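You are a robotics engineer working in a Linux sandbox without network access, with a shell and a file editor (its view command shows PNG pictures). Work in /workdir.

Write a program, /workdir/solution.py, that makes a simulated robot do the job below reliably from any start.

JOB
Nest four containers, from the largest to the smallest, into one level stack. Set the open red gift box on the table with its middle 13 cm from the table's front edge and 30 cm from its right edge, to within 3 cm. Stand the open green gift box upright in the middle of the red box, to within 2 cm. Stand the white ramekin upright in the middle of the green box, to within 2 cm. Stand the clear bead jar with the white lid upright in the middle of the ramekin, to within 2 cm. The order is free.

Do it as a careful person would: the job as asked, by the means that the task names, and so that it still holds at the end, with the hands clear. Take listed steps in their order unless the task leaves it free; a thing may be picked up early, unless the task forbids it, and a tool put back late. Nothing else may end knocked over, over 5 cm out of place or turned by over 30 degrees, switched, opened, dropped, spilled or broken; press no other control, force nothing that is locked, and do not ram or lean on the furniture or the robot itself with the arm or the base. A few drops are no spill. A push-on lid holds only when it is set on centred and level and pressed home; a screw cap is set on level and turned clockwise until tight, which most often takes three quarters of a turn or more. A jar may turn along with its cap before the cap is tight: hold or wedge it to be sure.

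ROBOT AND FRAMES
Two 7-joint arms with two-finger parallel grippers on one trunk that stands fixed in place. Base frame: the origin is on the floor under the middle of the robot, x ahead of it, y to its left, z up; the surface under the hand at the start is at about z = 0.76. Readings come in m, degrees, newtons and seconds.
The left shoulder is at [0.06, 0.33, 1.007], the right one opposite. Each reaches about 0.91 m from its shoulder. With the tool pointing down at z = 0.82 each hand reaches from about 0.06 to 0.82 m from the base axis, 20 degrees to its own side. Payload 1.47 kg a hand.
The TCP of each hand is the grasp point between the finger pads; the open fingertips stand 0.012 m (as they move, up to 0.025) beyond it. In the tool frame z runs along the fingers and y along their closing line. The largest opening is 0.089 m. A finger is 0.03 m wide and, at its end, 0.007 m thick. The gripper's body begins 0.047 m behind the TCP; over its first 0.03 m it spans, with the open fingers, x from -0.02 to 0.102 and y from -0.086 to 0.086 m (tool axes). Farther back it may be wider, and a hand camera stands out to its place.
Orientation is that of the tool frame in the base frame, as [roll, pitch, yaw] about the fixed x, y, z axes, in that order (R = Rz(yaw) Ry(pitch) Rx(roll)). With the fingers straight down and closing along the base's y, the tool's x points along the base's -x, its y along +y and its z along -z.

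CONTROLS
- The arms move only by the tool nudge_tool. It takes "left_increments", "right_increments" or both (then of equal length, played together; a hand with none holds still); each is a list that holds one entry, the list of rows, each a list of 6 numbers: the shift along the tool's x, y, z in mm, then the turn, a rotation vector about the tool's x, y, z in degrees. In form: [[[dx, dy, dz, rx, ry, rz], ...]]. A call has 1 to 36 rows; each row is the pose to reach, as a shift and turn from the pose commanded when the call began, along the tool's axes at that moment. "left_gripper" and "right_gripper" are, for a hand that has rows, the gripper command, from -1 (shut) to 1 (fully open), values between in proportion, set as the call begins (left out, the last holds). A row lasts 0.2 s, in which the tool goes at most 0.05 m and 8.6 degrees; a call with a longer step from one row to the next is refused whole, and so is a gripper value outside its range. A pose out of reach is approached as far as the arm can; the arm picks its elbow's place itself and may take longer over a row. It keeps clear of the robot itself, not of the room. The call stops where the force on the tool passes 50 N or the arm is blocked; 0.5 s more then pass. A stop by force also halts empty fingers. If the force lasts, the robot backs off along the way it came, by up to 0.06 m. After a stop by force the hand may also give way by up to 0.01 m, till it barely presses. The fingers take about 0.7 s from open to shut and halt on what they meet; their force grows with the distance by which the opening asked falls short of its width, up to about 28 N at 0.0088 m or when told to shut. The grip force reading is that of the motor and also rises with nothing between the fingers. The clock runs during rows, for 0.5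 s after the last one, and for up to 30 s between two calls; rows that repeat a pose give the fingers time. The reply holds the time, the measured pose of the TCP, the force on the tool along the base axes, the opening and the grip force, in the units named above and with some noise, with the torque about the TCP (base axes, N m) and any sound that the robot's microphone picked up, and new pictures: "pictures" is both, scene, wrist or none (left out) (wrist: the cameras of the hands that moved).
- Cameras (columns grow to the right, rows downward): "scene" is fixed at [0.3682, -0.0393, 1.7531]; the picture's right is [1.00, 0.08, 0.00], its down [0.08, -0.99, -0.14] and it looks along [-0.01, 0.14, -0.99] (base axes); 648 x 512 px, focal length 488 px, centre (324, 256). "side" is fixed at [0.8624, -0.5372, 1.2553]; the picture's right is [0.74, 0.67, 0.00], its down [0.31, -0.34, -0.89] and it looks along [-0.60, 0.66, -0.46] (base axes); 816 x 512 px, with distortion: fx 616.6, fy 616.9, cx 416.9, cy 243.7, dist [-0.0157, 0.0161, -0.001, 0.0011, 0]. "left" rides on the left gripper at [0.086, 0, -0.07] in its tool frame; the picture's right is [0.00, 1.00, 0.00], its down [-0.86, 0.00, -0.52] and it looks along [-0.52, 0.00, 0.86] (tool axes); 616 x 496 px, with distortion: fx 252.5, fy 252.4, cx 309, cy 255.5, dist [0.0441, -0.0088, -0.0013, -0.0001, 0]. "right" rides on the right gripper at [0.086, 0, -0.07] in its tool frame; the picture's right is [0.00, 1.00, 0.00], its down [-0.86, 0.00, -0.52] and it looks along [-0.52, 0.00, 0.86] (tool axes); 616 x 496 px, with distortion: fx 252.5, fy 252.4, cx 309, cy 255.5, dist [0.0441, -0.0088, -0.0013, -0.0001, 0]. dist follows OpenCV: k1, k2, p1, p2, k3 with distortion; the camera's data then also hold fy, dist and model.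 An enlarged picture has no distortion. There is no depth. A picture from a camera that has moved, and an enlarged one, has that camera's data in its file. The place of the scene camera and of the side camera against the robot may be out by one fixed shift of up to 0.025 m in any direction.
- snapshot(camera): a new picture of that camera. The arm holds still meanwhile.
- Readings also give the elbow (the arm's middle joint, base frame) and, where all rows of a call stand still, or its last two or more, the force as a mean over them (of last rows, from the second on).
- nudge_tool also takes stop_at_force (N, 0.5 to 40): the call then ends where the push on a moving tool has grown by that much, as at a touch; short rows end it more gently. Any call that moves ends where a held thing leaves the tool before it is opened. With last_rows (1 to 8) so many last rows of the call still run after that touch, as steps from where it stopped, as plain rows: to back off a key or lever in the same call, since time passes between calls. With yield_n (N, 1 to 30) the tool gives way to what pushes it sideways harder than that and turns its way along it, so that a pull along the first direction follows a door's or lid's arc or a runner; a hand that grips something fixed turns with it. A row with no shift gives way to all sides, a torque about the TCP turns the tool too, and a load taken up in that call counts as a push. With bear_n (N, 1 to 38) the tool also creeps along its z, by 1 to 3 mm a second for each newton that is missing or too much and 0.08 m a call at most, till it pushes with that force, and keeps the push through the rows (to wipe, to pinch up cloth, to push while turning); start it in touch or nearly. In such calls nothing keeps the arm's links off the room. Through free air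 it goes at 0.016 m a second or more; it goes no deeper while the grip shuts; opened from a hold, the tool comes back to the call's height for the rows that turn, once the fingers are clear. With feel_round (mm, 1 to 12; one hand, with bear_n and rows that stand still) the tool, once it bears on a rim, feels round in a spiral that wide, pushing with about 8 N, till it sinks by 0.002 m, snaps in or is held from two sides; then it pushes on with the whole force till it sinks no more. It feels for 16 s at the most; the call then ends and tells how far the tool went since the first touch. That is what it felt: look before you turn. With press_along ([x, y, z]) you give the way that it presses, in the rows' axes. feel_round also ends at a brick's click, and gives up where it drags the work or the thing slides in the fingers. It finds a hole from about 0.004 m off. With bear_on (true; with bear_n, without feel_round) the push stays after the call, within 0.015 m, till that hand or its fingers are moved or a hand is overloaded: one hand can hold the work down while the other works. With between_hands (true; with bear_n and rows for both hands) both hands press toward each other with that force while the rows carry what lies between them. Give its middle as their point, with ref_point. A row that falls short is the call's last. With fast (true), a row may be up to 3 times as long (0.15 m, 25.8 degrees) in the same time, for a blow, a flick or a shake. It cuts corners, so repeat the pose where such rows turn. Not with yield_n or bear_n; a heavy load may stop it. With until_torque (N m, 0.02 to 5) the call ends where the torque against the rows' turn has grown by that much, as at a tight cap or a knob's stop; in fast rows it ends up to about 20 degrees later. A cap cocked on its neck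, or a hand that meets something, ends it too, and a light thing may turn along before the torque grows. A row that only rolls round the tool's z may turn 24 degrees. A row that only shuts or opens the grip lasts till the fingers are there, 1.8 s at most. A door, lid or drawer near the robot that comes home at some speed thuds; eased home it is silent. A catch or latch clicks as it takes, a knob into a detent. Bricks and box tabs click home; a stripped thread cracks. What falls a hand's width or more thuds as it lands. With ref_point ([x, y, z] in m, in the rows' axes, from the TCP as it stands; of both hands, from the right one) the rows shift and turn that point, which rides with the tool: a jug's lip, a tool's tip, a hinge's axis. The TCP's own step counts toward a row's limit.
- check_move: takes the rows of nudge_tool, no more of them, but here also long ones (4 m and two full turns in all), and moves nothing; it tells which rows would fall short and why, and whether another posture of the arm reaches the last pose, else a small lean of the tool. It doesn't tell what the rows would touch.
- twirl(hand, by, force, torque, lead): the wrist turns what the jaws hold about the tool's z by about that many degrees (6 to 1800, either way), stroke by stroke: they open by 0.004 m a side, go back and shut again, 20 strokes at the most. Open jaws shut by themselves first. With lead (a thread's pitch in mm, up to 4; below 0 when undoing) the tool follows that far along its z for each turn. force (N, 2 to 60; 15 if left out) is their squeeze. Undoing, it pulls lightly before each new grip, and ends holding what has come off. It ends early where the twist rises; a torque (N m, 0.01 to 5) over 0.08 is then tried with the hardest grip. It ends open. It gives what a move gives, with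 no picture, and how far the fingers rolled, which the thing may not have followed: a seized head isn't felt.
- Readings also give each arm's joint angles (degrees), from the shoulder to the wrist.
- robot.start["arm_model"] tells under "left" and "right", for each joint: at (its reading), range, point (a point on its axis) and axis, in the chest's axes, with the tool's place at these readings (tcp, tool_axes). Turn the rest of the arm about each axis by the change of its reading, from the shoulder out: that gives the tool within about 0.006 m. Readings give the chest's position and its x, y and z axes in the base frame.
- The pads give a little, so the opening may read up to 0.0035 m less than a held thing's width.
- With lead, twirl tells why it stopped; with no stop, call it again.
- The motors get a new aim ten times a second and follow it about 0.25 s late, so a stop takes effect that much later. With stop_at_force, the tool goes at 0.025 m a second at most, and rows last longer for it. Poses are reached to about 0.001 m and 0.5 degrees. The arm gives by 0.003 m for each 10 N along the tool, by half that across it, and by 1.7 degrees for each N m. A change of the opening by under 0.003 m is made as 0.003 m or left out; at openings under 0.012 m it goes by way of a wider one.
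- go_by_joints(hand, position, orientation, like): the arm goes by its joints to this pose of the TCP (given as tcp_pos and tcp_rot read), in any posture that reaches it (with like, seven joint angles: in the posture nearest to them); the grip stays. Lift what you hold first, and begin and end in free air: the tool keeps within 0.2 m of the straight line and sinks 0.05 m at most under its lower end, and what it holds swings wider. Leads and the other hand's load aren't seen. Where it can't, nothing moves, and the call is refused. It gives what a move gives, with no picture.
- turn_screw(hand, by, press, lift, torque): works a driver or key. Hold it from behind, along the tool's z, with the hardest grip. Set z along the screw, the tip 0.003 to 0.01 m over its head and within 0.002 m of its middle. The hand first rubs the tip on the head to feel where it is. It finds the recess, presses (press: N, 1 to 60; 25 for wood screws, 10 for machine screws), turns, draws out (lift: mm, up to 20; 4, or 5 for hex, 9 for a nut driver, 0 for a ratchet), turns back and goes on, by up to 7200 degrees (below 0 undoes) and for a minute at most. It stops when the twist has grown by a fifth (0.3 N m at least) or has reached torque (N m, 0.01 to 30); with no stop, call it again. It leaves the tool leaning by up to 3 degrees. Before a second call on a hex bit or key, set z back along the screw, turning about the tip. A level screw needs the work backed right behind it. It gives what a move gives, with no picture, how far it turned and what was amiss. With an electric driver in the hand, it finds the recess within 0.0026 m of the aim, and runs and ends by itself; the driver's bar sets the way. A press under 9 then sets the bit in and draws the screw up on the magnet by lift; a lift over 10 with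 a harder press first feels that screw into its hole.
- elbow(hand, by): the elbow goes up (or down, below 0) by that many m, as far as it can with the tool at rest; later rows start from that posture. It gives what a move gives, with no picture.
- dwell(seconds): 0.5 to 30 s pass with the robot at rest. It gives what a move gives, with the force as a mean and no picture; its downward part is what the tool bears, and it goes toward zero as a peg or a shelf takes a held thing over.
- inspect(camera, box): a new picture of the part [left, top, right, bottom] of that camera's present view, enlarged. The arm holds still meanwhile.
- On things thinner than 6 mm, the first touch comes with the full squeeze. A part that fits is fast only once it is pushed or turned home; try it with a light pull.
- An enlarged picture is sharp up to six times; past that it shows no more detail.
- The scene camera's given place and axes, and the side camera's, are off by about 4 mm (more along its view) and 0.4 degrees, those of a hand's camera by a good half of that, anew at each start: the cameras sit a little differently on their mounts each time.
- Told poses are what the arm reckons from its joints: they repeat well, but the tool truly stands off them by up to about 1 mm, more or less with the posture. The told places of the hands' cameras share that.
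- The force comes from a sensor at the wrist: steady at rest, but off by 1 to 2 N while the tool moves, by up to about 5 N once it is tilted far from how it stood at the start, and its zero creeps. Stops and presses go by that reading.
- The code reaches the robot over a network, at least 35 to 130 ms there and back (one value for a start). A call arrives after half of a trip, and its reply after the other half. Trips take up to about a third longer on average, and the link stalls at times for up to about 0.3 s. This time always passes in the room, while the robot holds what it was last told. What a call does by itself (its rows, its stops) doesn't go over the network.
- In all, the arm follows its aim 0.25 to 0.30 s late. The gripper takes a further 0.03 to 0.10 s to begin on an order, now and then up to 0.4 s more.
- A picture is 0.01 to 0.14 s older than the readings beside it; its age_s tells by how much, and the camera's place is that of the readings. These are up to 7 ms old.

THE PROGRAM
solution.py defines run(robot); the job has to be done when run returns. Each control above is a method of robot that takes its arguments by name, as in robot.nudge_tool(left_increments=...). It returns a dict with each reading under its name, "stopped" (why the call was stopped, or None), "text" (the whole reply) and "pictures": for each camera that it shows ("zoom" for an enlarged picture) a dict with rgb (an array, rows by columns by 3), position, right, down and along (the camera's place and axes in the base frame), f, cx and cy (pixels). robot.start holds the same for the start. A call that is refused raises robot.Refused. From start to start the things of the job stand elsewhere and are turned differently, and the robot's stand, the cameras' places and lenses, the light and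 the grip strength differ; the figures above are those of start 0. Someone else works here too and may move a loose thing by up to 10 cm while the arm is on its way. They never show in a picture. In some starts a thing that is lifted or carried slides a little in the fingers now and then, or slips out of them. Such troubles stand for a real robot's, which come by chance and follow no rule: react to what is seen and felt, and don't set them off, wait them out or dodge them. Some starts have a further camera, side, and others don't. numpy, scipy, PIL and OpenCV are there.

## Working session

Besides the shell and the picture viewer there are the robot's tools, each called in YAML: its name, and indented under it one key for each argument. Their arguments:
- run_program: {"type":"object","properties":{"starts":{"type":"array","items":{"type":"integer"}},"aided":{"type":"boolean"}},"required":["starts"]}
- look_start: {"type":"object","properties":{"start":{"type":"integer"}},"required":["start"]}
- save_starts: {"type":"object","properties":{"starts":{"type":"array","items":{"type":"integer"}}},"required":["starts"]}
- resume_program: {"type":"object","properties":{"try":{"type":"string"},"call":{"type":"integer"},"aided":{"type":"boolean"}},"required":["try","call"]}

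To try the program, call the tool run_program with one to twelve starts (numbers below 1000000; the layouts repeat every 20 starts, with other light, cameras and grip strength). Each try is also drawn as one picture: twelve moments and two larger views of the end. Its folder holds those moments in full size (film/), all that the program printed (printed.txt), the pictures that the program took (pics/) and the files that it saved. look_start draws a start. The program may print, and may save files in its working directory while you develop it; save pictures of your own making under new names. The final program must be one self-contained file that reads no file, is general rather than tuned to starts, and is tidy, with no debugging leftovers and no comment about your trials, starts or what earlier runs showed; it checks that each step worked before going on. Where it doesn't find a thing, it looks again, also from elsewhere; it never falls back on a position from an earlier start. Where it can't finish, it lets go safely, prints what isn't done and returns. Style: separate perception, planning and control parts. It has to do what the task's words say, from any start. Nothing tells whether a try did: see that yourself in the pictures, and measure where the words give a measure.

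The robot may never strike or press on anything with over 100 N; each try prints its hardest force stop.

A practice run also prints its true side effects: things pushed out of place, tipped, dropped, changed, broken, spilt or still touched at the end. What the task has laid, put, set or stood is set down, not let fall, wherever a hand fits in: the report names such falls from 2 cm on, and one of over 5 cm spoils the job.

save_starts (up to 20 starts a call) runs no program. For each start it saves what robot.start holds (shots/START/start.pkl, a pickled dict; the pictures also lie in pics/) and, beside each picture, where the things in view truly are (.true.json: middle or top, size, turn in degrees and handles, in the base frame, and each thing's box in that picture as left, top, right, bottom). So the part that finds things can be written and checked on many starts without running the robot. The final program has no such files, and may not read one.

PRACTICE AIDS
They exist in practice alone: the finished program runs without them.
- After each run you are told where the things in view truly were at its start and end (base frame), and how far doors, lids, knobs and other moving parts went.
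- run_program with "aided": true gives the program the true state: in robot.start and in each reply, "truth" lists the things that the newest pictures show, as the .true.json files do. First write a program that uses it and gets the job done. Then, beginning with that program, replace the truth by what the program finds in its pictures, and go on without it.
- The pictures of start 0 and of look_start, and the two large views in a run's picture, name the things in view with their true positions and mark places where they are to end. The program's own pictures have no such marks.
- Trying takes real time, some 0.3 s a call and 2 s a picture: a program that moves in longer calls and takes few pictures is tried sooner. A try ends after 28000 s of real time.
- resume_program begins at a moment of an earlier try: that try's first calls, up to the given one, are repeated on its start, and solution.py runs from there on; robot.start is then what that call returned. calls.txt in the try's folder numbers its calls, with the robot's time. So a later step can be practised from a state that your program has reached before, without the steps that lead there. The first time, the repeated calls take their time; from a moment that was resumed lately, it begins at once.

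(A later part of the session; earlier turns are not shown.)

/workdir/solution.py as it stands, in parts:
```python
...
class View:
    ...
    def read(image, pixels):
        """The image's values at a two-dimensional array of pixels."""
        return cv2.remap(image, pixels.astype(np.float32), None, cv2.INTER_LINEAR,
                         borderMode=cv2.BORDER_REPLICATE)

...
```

run_program:
  starts: [5001,5003,5004,5005,5008,5009,5012,5015,5017,5019]

```text
start 5001: the program ran to its end; ended at 191 s after 103 calls; force stops 0; side effects: none; picture: runs/023_start5001/film.png
truly, at the start (base frame, m): gift box middle [0.406, 0.119, 0.781], turned -60.0 degrees; table front strip top [0.385, 0.5, 0.76], turned -90.0 degrees; gift box middle [0.364, 0.324, 0.786], turned -90.0 degrees; gift box top [0.406, 0.119, 0.764], turned -60.0 degrees; ramekin middle [0.514, -0.304, 0.783], turned -28.0 degrees; green parcel top [0.364, 0.324, 0.764], turned -90.0 degrees; bead jar middle [0.607, 0.031, 0.8], turned -100.0 degrees; dish top [0.514, -0.304, 0.768], turned -28.0 degrees; bead jar lid middle [0.607, 0.031, 0.838], turned -100.0 degrees; steel tweezers middle [0.612, 0.182, 0.764], turned 177.0 degrees; tweezer leg middle [0.621, 0.187, 0.764], turned to -0.0 degrees (shut 0.0, open 5.0); gem picker pen middle [0.612, 0.24, 0.765], turned 83.0 degrees; embossing folder lid middle [0.639, -0.204, 0.798], turned to -0.0 degrees (shut 0.0, open 115.0); gold gem box lid middle [0.723, 0.125, 0.776], turned to -0.0 degrees (shut 0.0, open 150.0); press bed middle [0.64, -0.205, 0.791], slid to 0.0 (shut 0.0, open 0.21); gold gem box middle [0.725, 0.125, 0.768], turned -104.0 degrees
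truly, at the end (base frame, m): gift box middle [0.388, -0.1, 0.781], turned -90.0 degrees; table front strip top [0.385, 0.5, 0.76], turned -90.0 degrees; gift box middle [0.384, -0.101, 0.79], turned -90.0 degrees; gift box top [0.388, -0.1, 0.764], turned -90.0 degrees; ramekin middle [0.382, -0.104, 0.791], turned -13.0 degrees; green parcel top [0.384, -0.101, 0.768], turned -90.0 degrees; bead jar middle [0.382, -0.104, 0.816], turned -85.0 degrees; dish top [0.382, -0.104, 0.776], turned -13.0 degrees; bead jar lid middle [0.382, -0.104, 0.854], turned -85.0 degrees
truly, parts that move: tweezer leg turns from 0 (shut) to 5 (open) degrees: -0 at the start, -0 to -0 on the way, -0 at the end; embossing folder lid turns from 0 (shut) to 115 (open) degrees: -0 at the start, -0 to -0 on the way, -0 at the end; gold gem box lid turns from 0 (shut) to 150 (open) degrees: -0 at the start, -0 to -0 on the way, -0 at the end; press bed slides from 0 (shut) to 210 (open) mm: 0 at the start, 0 to 0 on the way, 0 at the end; silver gem box lid turns from 0 (shut) to 150 (open) degrees: -0 at the start, -0 to -0 on the way, -0 at the end; press roller turns from 0 (shut) to 360 (open) degrees: 0 at the start, 0 to 0 on the way, 0 at the end; press crank turns from 0 (shut) to 360 (open) degrees: 0 at the start, 0 to 0 on the way, 0 at the end; star punch lever turns from 0 (shut) to 21 (open) degrees: -0 at the start, -0 to -0 on the way, -0 at the end
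All four containers are nested in their place.

start 5003: the program ran to its end; ended at 175 s after 94 calls; force stops 0; side effects: none; picture: runs/023_start5003/film.png
truly, at the start (base frame, m): gift box middle [0.43, 0.17, 0.781], turned -90.0 degrees; table front strip top [0.435, 0.55, 0.76], turned -90.0 degrees; gift box middle [0.392, 0.329, 0.786], turned -90.0 degrees; gift box top [0.43, 0.17, 0.764], turned -90.0 degrees; ramekin middle [0.457, -0.231, 0.783], turned -77.0 degrees; green parcel top [0.392, 0.329, 0.764], turned -90.0 degrees; bead jar middle [0.71, 0.024, 0.8], turned -63.0 degrees; dish top [0.457, -0.231, 0.768], turned -77.0 degrees; embossing folder lid middle [0.689, -0.154, 0.798], turned to -0.0 degrees (shut 0.0, open 115.0); press bed middle [0.69, -0.155, 0.791], slid to 0.0 (shut 0.0, open 0.21); bead jar lid middle [0.71, 0.024, 0.838], turned -63.0 degrees; steel tweezers middle [0.662, 0.232, 0.764], turned 177.0 degrees; tweezer leg middle [0.671, 0.237, 0.764], turned to -0.0 degrees (shut 0.0, open 5.0); gem picker pen middle [0.662, 0.29, 0.765], turned 83.0 degrees; green card offcut middle [0.71, -0.295, 0.76], turned -19.0 degrees; press crank middle [0.815, -0.253, 0.884], turned to 0.0 degrees (shut 0.0, open 360.0)
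truly, at the end (base frame, m): gift box middle [0.432, -0.05, 0.781], turned -90.0 degrees; table front strip top [0.435, 0.55, 0.76], turned -90.0 degrees; gift box middle [0.428, -0.051, 0.79], turned -90.0 degrees; gift box top [0.432, -0.05, 0.764], turned -90.0 degrees; ramekin middle [0.429, -0.054, 0.791], turned -77.0 degrees; green parcel top [0.428, -0.051, 0.768], turned -90.0 degrees; bead jar middle [0.428, -0.054, 0.816], turned -62.0 degrees; dish top [0.429, -0.054, 0.776], turned -77.0 degrees
truly, parts that move: embossing folder lid turns from 0 (shut) to 115 (open) degrees: -0 at the start, -0 to -0 on the way, -0 at the end; press bed slides from 0 (shut) to 210 (open) mm: 0 at the start, 0 to 0 on the way, 0 at the end; tweezer leg turns from 0 (shut) to 5 (open) degrees: -0 at the start, -0 to -0 on the way, -0 at the end; press crank turns from 0 (shut) to 360 (open) degrees: 0 at the start, 0 to 0 on the way, 0 at the end; gold gem box lid turns from 0 (shut) to 150 (open) degrees: -0 at the start, -0 to -0 on the way, -0 at the end; silver gem box lid turns from 0 (shut) to 150 (open) degrees: -0 at the start, -0 to -0 on the way, -0 at the end; press roller turns from 0 (shut) to 360 (open) degrees: 0 at the start, 0 to 0 on the way, 0 at the end; star punch lever turns from 0 (shut) to 21 (open) degrees: -0 at the start, -0 to -0 on the way, -0 at the end
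All four containers are nested in their place.

start 5004: the program ran to its end; ended at 179 s after 97 calls; force stops 0; side effects: none; picture: runs/023_start5004/film.png
truly, at the start (base frame, m): gift box middle [0.38, 0.12, 0.781], turned -90.0 degrees; table front strip top [0.385, 0.5, 0.76], turned -90.0 degrees; gift box middle [0.408, 0.281, 0.786], turned -90.0 degrees; gift box top [0.38, 0.12, 0.764], turned -90.0 degrees; ramekin middle [0.354, -0.279, 0.783], turned -28.0 degrees; green parcel top [0.408, 0.281, 0.764], turned -90.0 degrees; bead jar middle [0.527, 0.097, 0.8], turned 169.0 degrees; dish top [0.354, -0.279, 0.768], turned -28.0 degrees; bead jar lid middle [0.527, 0.097, 0.838], turned 169.0 degrees; steel tweezers middle [0.612, 0.182, 0.764], turned 177.0 degrees; tweezer leg middle [0.621, 0.187, 0.764], turned to -0.0 degrees (shut 0.0, open 5.0); gem picker pen middle [0.612, 0.24, 0.765], turned 83.0 degrees; gold gem box lid middle [0.723, 0.125, 0.776], turned to -0.0 degrees (shut 0.0, open 150.0); embossing folder lid middle [0.639, -0.204, 0.798], turned to -0.0 degrees (shut 0.0, open 115.0); gold gem middle [0.718, 0.111, 0.763], turned -50.0 degrees; press bed middle [0.64, -0.205, 0.791], slid to 0.0 (shut 0.0, open 0.21)
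truly, at the end (base frame, m): gift box middle [0.38, -0.097, 0.781], turned -89.0 degrees; table front strip top [0.385, 0.5, 0.76], turned -90.0 degrees; gift box middle [0.376, -0.097, 0.79], turned -89.0 degrees; gift box top [0.38, -0.097, 0.764], turned -89.0 degrees; ramekin middle [0.376, -0.1, 0.791], turned -12.0 degrees; green parcel top [0.376, -0.097, 0.768], turned -89.0 degrees; bead jar middle [0.376, -0.1, 0.816], turned 155.0 degrees; dish top [0.376, -0.1, 0.776], turned -12.0 degrees; bead jar lid middle [0.376, -0.1, 0.854], turned 155.0 degrees
truly, parts that move: tweezer leg turns from 0 (shut) to 5 (open) degrees: -0 at the start, -0 to -0 on the way, -0 at the end; gold gem box lid turns from 0 (shut) to 150 (open) degrees: -0 at the start, -0 to -0 on the way, -0 at the end; embossing folder lid turns from 0 (shut) to 115 (open) degrees: -0 at the start, -0 to -0 on the way, -0 at the end; press bed slides from 0 (shut) to 210 (open) mm: 0 at the start, 0 to 0 on the way, 0 at the end; press roller turns from 0 (shut) to 360 (open) degrees: 0 at the start, 0 to 0 on the way, 0 at the end; press crank turns from 0 (shut) to 360 (open) degrees: 0 at the start, 0 to 0 on the way, 0 at the end
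All four containers are nested in their place.

start 5005: the program ran to its end; ended at 196 s after 108 calls; force stops 0; side effects: none; picture: runs/023_start5005/film.png
truly, at the start (base frame, m): gift box middle [0.424, 0.102, 0.781], turned 112.0 degrees; table front strip top [0.385, 0.5, 0.76], turned -90.0 degrees; gift box middle [0.441, 0.29, 0.786], turned -90.0 degrees; gift box top [0.424, 0.102, 0.764], turned 112.0 degrees; ramekin middle [0.445, -0.264, 0.783], turned -94.0 degrees; green parcel top [0.441, 0.29, 0.764], turned -90.0 degrees; bead jar middle [0.641, 0.123, 0.8], turned -170.0 degrees; dish top [0.445, -0.264, 0.768], turned -94.0 degrees; embossing folder lid middle [0.639, -0.204, 0.798], turned to -0.0 degrees (shut 0.0, open 115.0); bead jar lid middle [0.641, 0.123, 0.838], turned -170.0 degrees; press bed middle [0.64, -0.205, 0.791], slid to 0.0 (shut 0.0, open 0.21); press crank middle [0.765, -0.303, 0.884], turned to 0.0 degrees (shut 0.0, open 360.0); green card offcut middle [0.66, -0.345, 0.76], turned -19.0 degrees; gem picker pen middle [0.612, 0.24, 0.765], turned 83.0 degrees; tweezer leg middle [0.621, 0.187, 0.764], turned to -0.0 degrees (shut 0.0, open 5.0); steel tweezers middle [0.612, 0.182, 0.764], turned 177.0 degrees
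truly, at the end (base frame, m): gift box middle [0.382, -0.099, 0.781], turned 90.0 degrees; table front strip top [0.385, 0.5, 0.76], turned -90.0 degrees; gift box middle [0.386, -0.099, 0.79], turned -90.0 degrees; gift box top [0.382, -0.099, 0.764], turned 90.0 degrees; ramekin middle [0.386, -0.102, 0.791], turned -76.0 degrees; green parcel top [0.386, -0.099, 0.768], turned -90.0 degrees; bead jar middle [0.386, -0.103, 0.816], turned 176.0 degrees; dish top [0.386, -0.102, 0.776], turned -76.0 degrees; bead jar lid middle [0.386, -0.103, 0.854], turned 176.0 degrees
truly, parts that move: embossing folder lid turns from 0 (shut) to 115 (open) degrees: -0 at the start, -0 to -0 on the way, -0 at the end; press bed slides from 0 (shut) to 210 (open) mm: 0 at the start, 0 to 0 on the way, 0 at the end; press crank turns from 0 (shut) to 360 (open) degrees: 0 at the start, 0 to 0 on the way, 0 at the end; tweezer leg turns from 0 (shut) to 5 (open) degrees: -0 at the start, -0 to -0 on the way, -0 at the end; gold gem box lid turns from 0 (shut) to 150 (open) degrees: -0 at the start, -0 to -0 on the way, -0 at the end; silver gem box lid turns from 0 (shut) to 150 (open) degrees: -0 at the start, -0 to -0 on the way, -0 at the end; press roller turns from 0 (shut) to 360 (open) degrees: 0 at the start, 0 to 0 on the way, 0 at the end; star punch lever turns from 0 (shut) to 21 (open) degrees: -0 at the start, -0 to -0 on the way, -0 at the end
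Setback: the ramekin is no longer where it was.
All four containers are nested in their place.

start 5008: the program ran to its end; ended at 159 s after 95 calls; force stops 0; side effects: none; picture: runs/023_start5008/film.png
truly, at the start (base frame, m): gift box middle [0.33, 0.07, 0.781], turned -90.0 degrees; table front strip top [0.335, 0.45, 0.76], turned -90.0 degrees; gift box middle [0.342, 0.236, 0.786], turned -90.0 degrees; gift box top [0.33, 0.07, 0.764], turned -90.0 degrees; ramekin middle [0.353, -0.318, 0.783], turned 45.0 degrees; green parcel top [0.342, 0.236, 0.764], turned -90.0 degrees; bead jar middle [0.55, -0.033, 0.8], turned 60.0 degrees; dish top [0.353, -0.318, 0.768], turned 45.0 degrees; bead jar lid middle [0.55, -0.033, 0.838], turned 60.0 degrees; steel tweezers middle [0.562, 0.132, 0.764], turned 177.0 degrees; tweezer leg middle [0.571, 0.137, 0.764], turned to -0.0 degrees (shut 0.0, open 5.0); embossing folder lid middle [0.589, -0.254, 0.798], turned to -0.0 degrees (shut 0.0, open 115.0); gem picker pen middle [0.562, 0.19, 0.765], turned 83.0 degrees; press bed middle [0.59, -0.255, 0.791], slid to 0.0 (shut 0.0, open 0.21); gold gem box lid middle [0.673, 0.075, 0.776], turned to -0.0 degrees (shut 0.0, open 150.0); gold gem middle [0.667, 0.085, 0.763], turned -90.0 degrees
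truly, at the end (base frame, m): gift box middle [0.333, -0.152, 0.781], turned -90.0 degrees; table front strip top [0.335, 0.45, 0.76], turned -90.0 degrees; gift box middle [0.328, -0.152, 0.79], turned -90.0 degrees; gift box top [0.333, -0.152, 0.764], turned -90.0 degrees; ramekin middle [0.328, -0.155, 0.791], turned 62.0 degrees; green parcel top [0.328, -0.152, 0.768], turned -90.0 degrees; bead jar middle [0.327, -0.155, 0.816], turned 45.0 degrees; dish top [0.328, -0.155, 0.776], turned 62.0 degrees; bead jar lid middle [0.327, -0.155, 0.854], turned 45.0 degrees; green card offcut middle [0.61, -0.395, 0.76], turned -19.0 degrees; craft mat middle [0.642, 0.45, 0.761], turned -90.0 degrees; embossing folder lid middle [0.589, -0.254, 0.798], turned to -0.0 degrees (shut 0.0, open 115.0); craft glue bottle middle [0.671, 0.447, 0.774], turned -57.0 degrees; press bed middle [0.59, -0.255, 0.791], slid to 0.0 (shut 0.0, open 0.21); rainbow gift tag middle [0.656, 0.492, 0.763], turned -83.0 degrees; press crank middle [0.715, -0.353, 0.884], turned to 0.0 degrees (shut 0.0, open 360.0)
truly, parts that move: tweezer leg turns from 0 (shut) to 5 (open) degrees: -0 at the start, -0 to -0 on the way, -0 at the end; embossing folder lid turns from 0 (shut) to 115 (open) degrees: -0 at the start, -0 to -0 on the way, -0 at the end; press bed slides from 0 (shut) to 210 (open) mm: 0 at the start, 0 to 0 on the way, 0 at the end; gold gem box lid turns from 0 (shut) to 150 (open) degrees: -0 at the start, -0 to -0 on the way, -0 at the end; press crank turns from 0 (shut) to 360 (open) degrees: 0 at the start, 0 to 0 on the way, 0 at the end; press roller turns from 0 (shut) to 360 (open) degrees: 0 at the start, 0 to 0 on the way, 0 at the end; hole punch lever turns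 from 0 (shut) to 21 (open) degrees: -0 at the start, -0 to -0 on the way, -0 at the end
All four containers are nested in their place.

start 5009: the program ran to its end; ended at 174 s after 97 calls; force stops 0; side effects: none; picture: runs/023_start5009/film.png
truly, at the start (base frame, m): gift box middle [0.351, 0.063, 0.781], turned -72.0 degrees; table front strip top [0.335, 0.45, 0.76], turned -90.0 degrees; gift box middle [0.302, 0.267, 0.786], turned -90.0 degrees; gift box top [0.351, 0.063, 0.764], turned -72.0 degrees; ramekin middle [0.449, -0.329, 0.783], turned 134.0 degrees; green parcel top [0.302, 0.267, 0.764], turned -90.0 degrees; bead jar middle [0.574, -0.029, 0.8], turned -51.0 degrees; dish top [0.449, -0.329, 0.768], turned 134.0 degrees; embossing folder lid middle [0.589, -0.254, 0.798], turned to -0.0 degrees (shut 0.0, open 115.0); bead jar lid middle [0.574, -0.029, 0.838], turned -51.0 degrees; press bed middle [0.59, -0.255, 0.791], slid to 0.0 (shut 0.0, open 0.21); press crank middle [0.715, -0.353, 0.884], turned to 0.0 degrees (shut 0.0, open 360.0); steel tweezers middle [0.562, 0.132, 0.764], turned 177.0 degrees; tweezer leg middle [0.571, 0.137, 0.764], turned to -0.0 degrees (shut 0.0, open 5.0); green card offcut middle [0.61, -0.395, 0.76], turned -19.0 degrees; gem picker pen middle [0.562, 0.19, 0.765], turned 83.0 degrees
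truly, at the end (base frame, m): gift box middle [0.33, -0.148, 0.781], turned -90.0 degrees; table front strip top [0.335, 0.45, 0.76], turned -90.0 degrees; gift box middle [0.326, -0.148, 0.79], turned -90.0 degrees; gift box top [0.33, -0.148, 0.764], turned -90.0 degrees; ramekin middle [0.327, -0.15, 0.791], turned 149.0 degrees; green parcel top [0.326, -0.148, 0.768], turned -90.0 degrees; bead jar middle [0.326, -0.15, 0.816], turned -66.0 degrees; dish top [0.327, -0.15, 0.776], turned 149.0 degrees; bead jar lid middle [0.326, -0.15, 0.854], turned -66.0 degrees; green card offcut middle [0.61, -0.395, 0.76], turned -19.0 degrees; craft mat middle [0.642, 0.45, 0.761], turned -90.0 degrees; embossing folder lid middle [0.589, -0.254, 0.798], turned to -0.0 degrees (shut 0.0, open 115.0); craft glue bottle middle [0.671, 0.447, 0.774], turned -57.0 degrees; rainbow gift tag middle [0.656, 0.492, 0.763], turned -83.0 degrees; press bed middle [0.59, -0.255, 0.791], slid to 0.0 (shut 0.0, open 0.21); press crank middle [0.715, -0.353, 0.884], turned to 0.0 degrees (shut 0.0, open 360.0)
truly, parts that move: embossing folder lid turns from 0 (shut) to 115 (open) degrees: -0 at the start, -0 to -0 on the way, -0 at the end; press bed slides from 0 (shut) to 210 (open) mm: 0 at the start, 0 to 0 on the way, 0 at the end; press crank turns from 0 (shut) to 360 (open) degrees: 0 at the start, 0 to 0 on the way, 0 at the end; tweezer leg turns from 0 (shut) to 5 (open) degrees: -0 at the start, -0 to -0 on the way, -0 at the end; gold gem box lid turns from 0 (shut) to 150 (open) degrees: -0 at the start, -0 to -0 on the way, -0 at the end; press roller turns from 0 (shut) to 360 (open) degrees: 0 at the start, 0 to 0 on the way, 0 at the end; star punch lever turns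 from 0 (shut) to 21 (open) degrees: -0 at the start, -0 to -0 on the way, -0 at the end; hole punch lever turns from 0 (shut) to 21 (open) degrees: -0 at the start, -0 to -0 on the way, -0 at the end
All four containers are nested in their place.

start 5012: the program ran to its end; ended at 185 s after 98 calls; force stops 0; side effects: none; picture: runs/023_start5012/film.png
truly, at the start (base frame, m): gift box middle [0.369, 0.101, 0.781], turned 14.0 degrees; table front strip top [0.335, 0.5, 0.76], turned -90.0 degrees; gift box middle [0.385, 0.278, 0.786], turned -90.0 degrees; gift box top [0.369, 0.101, 0.764], turned 14.0 degrees; ramekin middle [0.295, -0.266, 0.783], turned 74.0 degrees; green parcel top [0.385, 0.278, 0.764], turned -90.0 degrees; bead jar middle [0.581, 0.08, 0.8], turned 180.0 degrees; dish top [0.295, -0.266, 0.768], turned 74.0 degrees; bead jar lid middle [0.581, 0.08, 0.838], turned 180.0 degrees; steel tweezers middle [0.562, 0.182, 0.764], turned 177.0 degrees; tweezer leg middle [0.571, 0.187, 0.764], turned to -0.0 degrees (shut 0.0, open 5.0); gem picker pen middle [0.562, 0.24, 0.765], turned 83.0 degrees; embossing folder lid middle [0.589, -0.204, 0.798], turned to -0.0 degrees (shut 0.0, open 115.0); press bed middle [0.59, -0.205, 0.791], slid to 0.0 (shut 0.0, open 0.21); gold gem box lid middle [0.673, 0.125, 0.776], turned to -0.0 degrees (shut 0.0, open 150.0); gold gem box middle [0.675, 0.125, 0.768], turned -104.0 degrees
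truly, at the end (base frame, m): gift box middle [0.332, -0.098, 0.781], turned 0.0 degrees; table front strip top [0.335, 0.5, 0.76], turned -90.0 degrees; gift box middle [0.328, -0.098, 0.79], turned -90.0 degrees; gift box top [0.332, -0.098, 0.764], turned 0.0 degrees; ramekin middle [0.327, -0.101, 0.791], turned 106.0 degrees; green parcel top [0.328, -0.098, 0.768], turned -90.0 degrees; bead jar middle [0.326, -0.102, 0.816], turned -180.0 degrees; dish top [0.327, -0.101, 0.776], turned 106.0 degrees; green card offcut middle [0.61, -0.345, 0.76], turned -19.0 degrees; craft mat middle [0.642, 0.5, 0.761], turned -90.0 degrees; bead jar lid middle [0.326, -0.102, 0.854], turned -180.0 degrees; craft glue bottle middle [0.671, 0.497, 0.774], turned -57.0 degrees; cream card sheet middle [0.68, -0.6, 0.821], its own corners [[0.601, -0.499, 0.82], [0.611, -0.709, 0.82], [0.759, -0.701, 0.82], [0.748, -0.491, 0.82]], 100% lying open; rainbow gift tag middle [0.656, 0.542, 0.763], turned -83.0 degrees; gem picker pen middle [0.562, 0.24, 0.765], turned 83.0 degrees; red gift tag middle [0.667, 0.415, 0.762], turned -88.0 degrees
truly, parts that move: tweezer leg turns from 0 (shut) to 5 (open) degrees: -0 at the start, -0 to -0 on the way, -0 at the end; embossing folder lid turns from 0 (shut) to 115 (open) degrees: -0 at the start, -0 to -0 on the way, -0 at the end; press bed slides from 0 (shut) to 210 (open) mm: 0 at the start, 0 to 0 on the way, 0 at the end; gold gem box lid turns from 0 (shut) to 150 (open) degrees: -0 at the start, -0 to -0 on the way, -0 at the end; silver gem box lid turns from 0 (shut) to 150 (open) degrees: -0 at the start, -0 to -0 on the way, -0 at the end; press crank turns from 0 (shut) to 360 (open) degrees: 0 at the start, 0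 to 0 on the way, 0 at the end; press roller turns from 0 (shut) to 360 (open) degrees: 0 at the start, 0 to 0 on the way, 0 at the end; hole punch lever turns from 0 (shut) to 21 (open) degrees: -0 at the start, -0 to -0 on the way, -0 at the end
All four containers are nested in their place.

start 5015: the program ran to its end; ended at 182 s after 96 calls; force stops 0; side effects: none; picture: runs/023_start5015/film.png
truly, at the start (base frame, m): gift box middle [0.33, 0.12, 0.781], turned -90.0 degrees; table front strip top [0.335, 0.5, 0.76], turned -90.0 degrees; gift box middle [0.289, 0.28, 0.786], turned -90.0 degrees; gift box top [0.33, 0.12, 0.764], turned -90.0 degrees; ramekin middle [0.378, -0.271, 0.783], turned 105.0 degrees; green parcel top [0.289, 0.28, 0.764], turned -90.0 degrees; bead jar middle [0.626, -0.036, 0.8], turned -68.0 degrees; dish top [0.378, -0.271, 0.768], turned 105.0 degrees; embossing folder lid middle [0.589, -0.204, 0.798], turned to -0.0 degrees (shut 0.0, open 115.0); press bed middle [0.59, -0.205, 0.791], slid to 0.0 (shut 0.0, open 0.21); steel tweezers middle [0.562, 0.182, 0.764], turned 177.0 degrees; tweezer leg middle [0.571, 0.187, 0.764], turned to -0.0 degrees (shut 0.0, open 5.0); bead jar lid middle [0.626, -0.036, 0.838], turned -68.0 degrees; gem picker pen middle [0.562, 0.24, 0.765], turned 83.0 degrees; press crank middle [0.715, -0.303, 0.884], turned to 0.0 degrees (shut 0.0, open 360.0); green card offcut middle [0.61, -0.345, 0.76], turned -19.0 degrees
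truly, at the end (base frame, m): gift box middle [0.332, -0.092, 0.781], turned -90.0 degrees; table front strip top [0.335, 0.5, 0.76], turned -90.0 degrees; gift box middle [0.329, -0.092, 0.79], turned -90.0 degrees; gift box top [0.332, -0.092, 0.764], turned -90.0 degrees; ramekin middle [0.329, -0.096, 0.791], turned 119.0 degrees; green parcel top [0.329, -0.092, 0.768], turned -90.0 degrees; bead jar middle [0.329, -0.096, 0.816], turned -54.0 degrees; dish top [0.329, -0.096, 0.776], turned 119.0 degrees; craft mat middle [0.642, 0.5, 0.761], turned -90.0 degrees; green card offcut middle [0.61, -0.345, 0.76], turned -19.0 degrees; craft glue bottle middle [0.671, 0.497, 0.774], turned -57.0 degrees; bead jar lid middle [0.329, -0.096, 0.854], turned -54.0 degrees; cream card sheet middle [0.68, -0.6, 0.821], its own corners [[0.601, -0.499, 0.82], [0.611, -0.709, 0.82], [0.759, -0.701, 0.82], [0.748, -0.491, 0.82]], 100% lying open; rainbow gift tag middle [0.656, 0.542, 0.763], turned -83.0 degrees; gem picker pen middle [0.562, 0.24, 0.765], turned 83.0 degrees; red gift tag middle [0.667, 0.415, 0.762], turned -88.0 degrees
truly, parts that move: embossing folder lid turns from 0 (shut) to 115 (open) degrees: -0 at the start, -0 to -0 on the way, -0 at the end; press bed slides from 0 (shut) to 210 (open) mm: 0 at the start, 0 to 0 on the way, 0 at the end; tweezer leg turns from 0 (shut) to 5 (open) degrees: -0 at the start, -0 to -0 on the way, -0 at the end; press crank turns from 0 (shut) to 360 (open) degrees: 0 at the start, 0 to 0 on the way, 0 at the end; gold gem box lid turns from 0 (shut) to 150 (open) degrees: -0 at the start, -0 to -0 on the way, -0 at the end; press roller turns from 0 (shut) to 360 (open) degrees: 0 at the start, 0 to 0 on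 the way, 0 at the end; star punch lever turns from 0 (shut) to 21 (open) degrees: -0 at the start, -0 to -0 on the way, -0 at the end; hole punch lever turns from 0 (shut) to 21 (open) degrees: -0 at the start, -0 to -0 on the way, -0 at the end
All four containers are nested in their place.

start 5017: the program ran to its end; ended at 192 s after 111 calls; force stops 0; side effects: none; picture: runs/023_start5017/film.png
truly, at the start (base frame, m): gift box middle [0.342, 0.101, 0.781], turned 114.0 degrees; table front strip top [0.335, 0.5, 0.76], turned -90.0 degrees; gift box middle [0.369, 0.329, 0.786], turned -90.0 degrees; gift box top [0.342, 0.101, 0.764], turned 114.0 degrees; ramekin middle [0.313, -0.289, 0.783], turned 149.0 degrees; green parcel top [0.369, 0.329, 0.764], turned -90.0 degrees; bead jar middle [0.548, -0.054, 0.8], turned 73.0 degrees; dish top [0.313, -0.289, 0.768], turned 149.0 degrees; bead jar lid middle [0.548, -0.054, 0.838], turned 73.0 degrees; steel tweezers middle [0.562, 0.182, 0.764], turned 177.0 degrees; tweezer leg middle [0.571, 0.187, 0.764], turned to -0.0 degrees (shut 0.0, open 5.0); gem picker pen middle [0.562, 0.24, 0.765], turned 83.0 degrees; gold gem box lid middle [0.673, 0.125, 0.776], turned to -0.0 degrees (shut 0.0, open 150.0); gold gem box middle [0.675, 0.125, 0.768], turned -104.0 degrees; glue cap middle [0.665, 0.26, 0.77], turned -90.0 degrees; embossing folder lid middle [0.589, -0.204, 0.798], turned to -0.0 degrees (shut 0.0, open 115.0)
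truly, at the end (base frame, m): gift box middle [0.331, -0.097, 0.781], turned 90.0 degrees; table front strip top [0.335, 0.5, 0.76], turned -90.0 degrees; gift box middle [0.326, -0.097, 0.79], turned -90.0 degrees; gift box top [0.331, -0.097, 0.764], turned 90.0 degrees; ramekin middle [0.326, -0.1, 0.791], turned 165.0 degrees; green parcel top [0.326, -0.097, 0.768], turned -90.0 degrees; bead jar middle [0.326, -0.1, 0.816], turned 59.0 degrees; dish top [0.326, -0.1, 0.776], turned 165.0 degrees; craft mat middle [0.642, 0.5, 0.761], turned -90.0 degrees; green card offcut middle [0.61, -0.345, 0.76], turned -19.0 degrees; craft glue bottle middle [0.671, 0.497, 0.774], turned -57.0 degrees; bead jar lid middle [0.326, -0.1, 0.854], turned 59.0 degrees; cream card sheet middle [0.68, -0.6, 0.821], its own corners [[0.601, -0.499, 0.82], [0.611, -0.709, 0.82], [0.759, -0.701, 0.82], [0.748, -0.491, 0.82]], 100% lying open; rainbow gift tag middle [0.656, 0.542, 0.763], turned -83.0 degrees; gem picker pen middle [0.562, 0.24, 0.765], turned 83.0 degrees; red gift tag middle [0.667, 0.415, 0.762], turned -88.0 degrees
truly, parts that move: tweezer leg turns from 0 (shut) to 5 (open) degrees: -0 at the start, -0 to -0 on the way, -0 at the end; gold gem box lid turns from 0 (shut) to 150 (open) degrees: -0 at the start, -0 to -0 on the way, -0 at the end; embossing folder lid turns from 0 (shut) to 115 (open) degrees: -0 at the start, -0 to -0 on the way, -0 at the end; silver gem box lid turns from 0 (shut) to 150 (open) degrees: -0 at the start, -0 to -0 on the way, -0 at the end; press crank turns from 0 (shut) to 360 (open) degrees: 0 at the start, 0 to 0 on the way, 0 at the end; press bed slides from 0 (shut) to 210 (open) mm: 0 at the start, 0 to 0 on the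 way, 0 at the end; press roller turns from 0 (shut) to 360 (open) degrees: 0 at the start, 0 to 0 on the way, 0 at the end; star punch lever turns from 0 (shut) to 21 (open) degrees: -0 at the start, -0 to -0 on the way, -0 at the end
Setback: the red box has slid far down the fingers.
All four containers are nested in their place.

start 5019: the program ran to its end; ended at 161 s after 96 calls; force stops 0; side effects: none; picture: runs/023_start5019/film.png
truly, at the start (base frame, m): gift box middle [0.376, 0.08, 0.781], turned 45.0 degrees; table front strip top [0.385, 0.45, 0.76], turned -90.0 degrees; gift box middle [0.398, 0.277, 0.786], turned -90.0 degrees; gift box top [0.376, 0.08, 0.764], turned 45.0 degrees; ramekin middle [0.405, -0.316, 0.783], turned -105.0 degrees; green parcel top [0.398, 0.277, 0.764], turned -90.0 degrees; bead jar middle [0.626, -0.066, 0.8], turned -177.0 degrees; dish top [0.405, -0.316, 0.768], turned -105.0 degrees; steel tweezers middle [0.612, 0.132, 0.764], turned 177.0 degrees; tweezer leg middle [0.621, 0.137, 0.764], turned to -0.0 degrees (shut 0.0, open 5.0); gem picker pen middle [0.612, 0.19, 0.765], turned 83.0 degrees; bead jar lid middle [0.626, -0.066, 0.838], turned -177.0 degrees; gold gem box lid middle [0.723, 0.075, 0.776], turned to -0.0 degrees (shut 0.0, open 150.0); glue cap middle [0.715, 0.21, 0.77], turned -90.0 degrees; gold gem box middle [0.725, 0.075, 0.768], turned -104.0 degrees; embossing folder lid middle [0.639, -0.254, 0.798], turned to -0.0 degrees (shut 0.0, open 115.0)
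truly, at the end (base frame, m): gift box middle [0.382, -0.139, 0.781], turned 90.0 degrees; table front strip top [0.385, 0.45, 0.76], turned -90.0 degrees; gift box middle [0.378, -0.139, 0.79], turned -90.0 degrees; gift box top [0.382, -0.139, 0.764], turned 90.0 degrees; ramekin middle [0.379, -0.142, 0.791], turned -89.0 degrees; green parcel top [0.378, -0.139, 0.768], turned -90.0 degrees; bead jar middle [0.379, -0.142, 0.816], turned 168.0 degrees; dish top [0.379, -0.142, 0.776], turned -89.0 degrees; bead jar lid middle [0.379, -0.142, 0.854], turned 168.0 degrees; green card offcut middle [0.66, -0.395, 0.76], turned -19.0 degrees
truly, parts that move: tweezer leg turns from 0 (shut) to 5 (open) degrees: -0 at the start, -0 to -0 on the way, -0 at the end; gold gem box lid turns from 0 (shut) to 150 (open) degrees: -0 at the start, -0 to -0 on the way, -0 at the end; embossing folder lid turns from 0 (shut) to 115 (open) degrees: -0 at the start, -0 to -0 on the way, -0 at the end; press bed slides from 0 (shut) to 210 (open) mm: 0 at the start, 0 to 0 on the way, 0 at the end; press roller turns from 0 (shut) to 360 (open) degrees: 0 at the start, 0 to 0 on the way, 0 at the end; press crank turns from 0 (shut) to 360 (open) degrees: 0 at the start, 0 to 0 on the way, 0 at the end; star punch lever turns from 0 (shut) to 21 (open) degrees: -0 at the start, -0 to -0 on the way, -0 at the end; hole punch lever turns from 0 (shut) to 21 (open) degrees: -0 at the start, -0 to -0 on the way, -0 at the end
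All four containers are nested in their place.
```

```bash
cd /workdir && md5sum solution.py && wc -l solution.py && python3 -c "import ast;ast.parse(open('solution.py').read());print('parses')" && ls runs | tail -12 && for d in runs/023_*; do echo "== $d"; cat $d/printed.txt; done
```

```text
806ba5e281f4c1f4ffd299925db5590b  solution.py
1459 solution.py
parses
022_start312
022_start7
023_start5001
023_start5003
023_start5004
023_start5005
023_start5008
023_start5009
023_start5012
023_start5015
023_start5017
023_start5019
== runs/023_start5001
All four containers are nested in their place.
== runs/023_start5003
All four containers are nested in their place.
== runs/023_start5004
All four containers are nested in their place.
== runs/023_start5005
Setback: the ramekin is no longer where it was.
All four containers are nested in their place.
== runs/023_start5008
All four containers are nested in their place.
== runs/023_start5009
All four containers are nested in their place.
== runs/023_start5012
All four containers are nested in their place.
== runs/023_start5015
All four containers are nested in their place.
== runs/023_start5017
Setback: the red box has slid far down the fingers.
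All four containers are nested in their place.
== runs/023_start5019
All four containers are nested in their place.
```

```bash
cd /workdir && ls runs/023_start5019 runs/023_start5017
```

```text
runs/023_start5017:
calls.txt
film
film.png
pics
printed.txt
solution.py

runs/023_start5019:
calls.txt
film
film.png
pics
printed.txt
solution.py
```

View /workdir/runs/023_start5017/film.png

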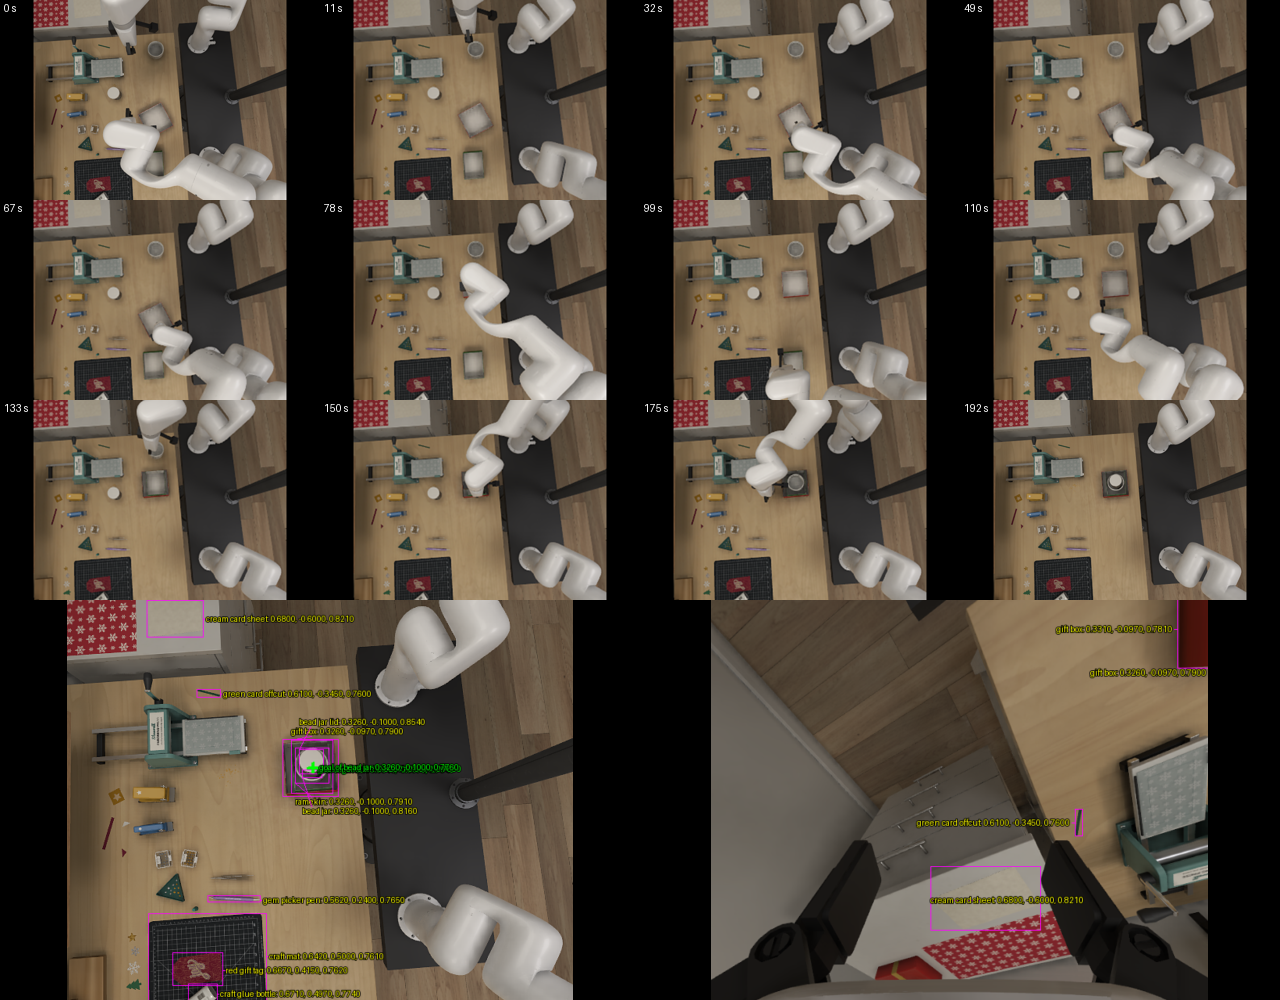

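```bash
cd /workdir && md5sum solution.py runs/023_start5017/solution.py runs/023_start5019/solution.py
```

```text
806ba5e281f4c1f4ffd299925db5590b  solution.py
806ba5e281f4c1f4ffd299925db5590b  runs/023_start5017/solution.py
806ba5e281f4c1f4ffd299925db5590b  runs/023_start5019/solution.py
```

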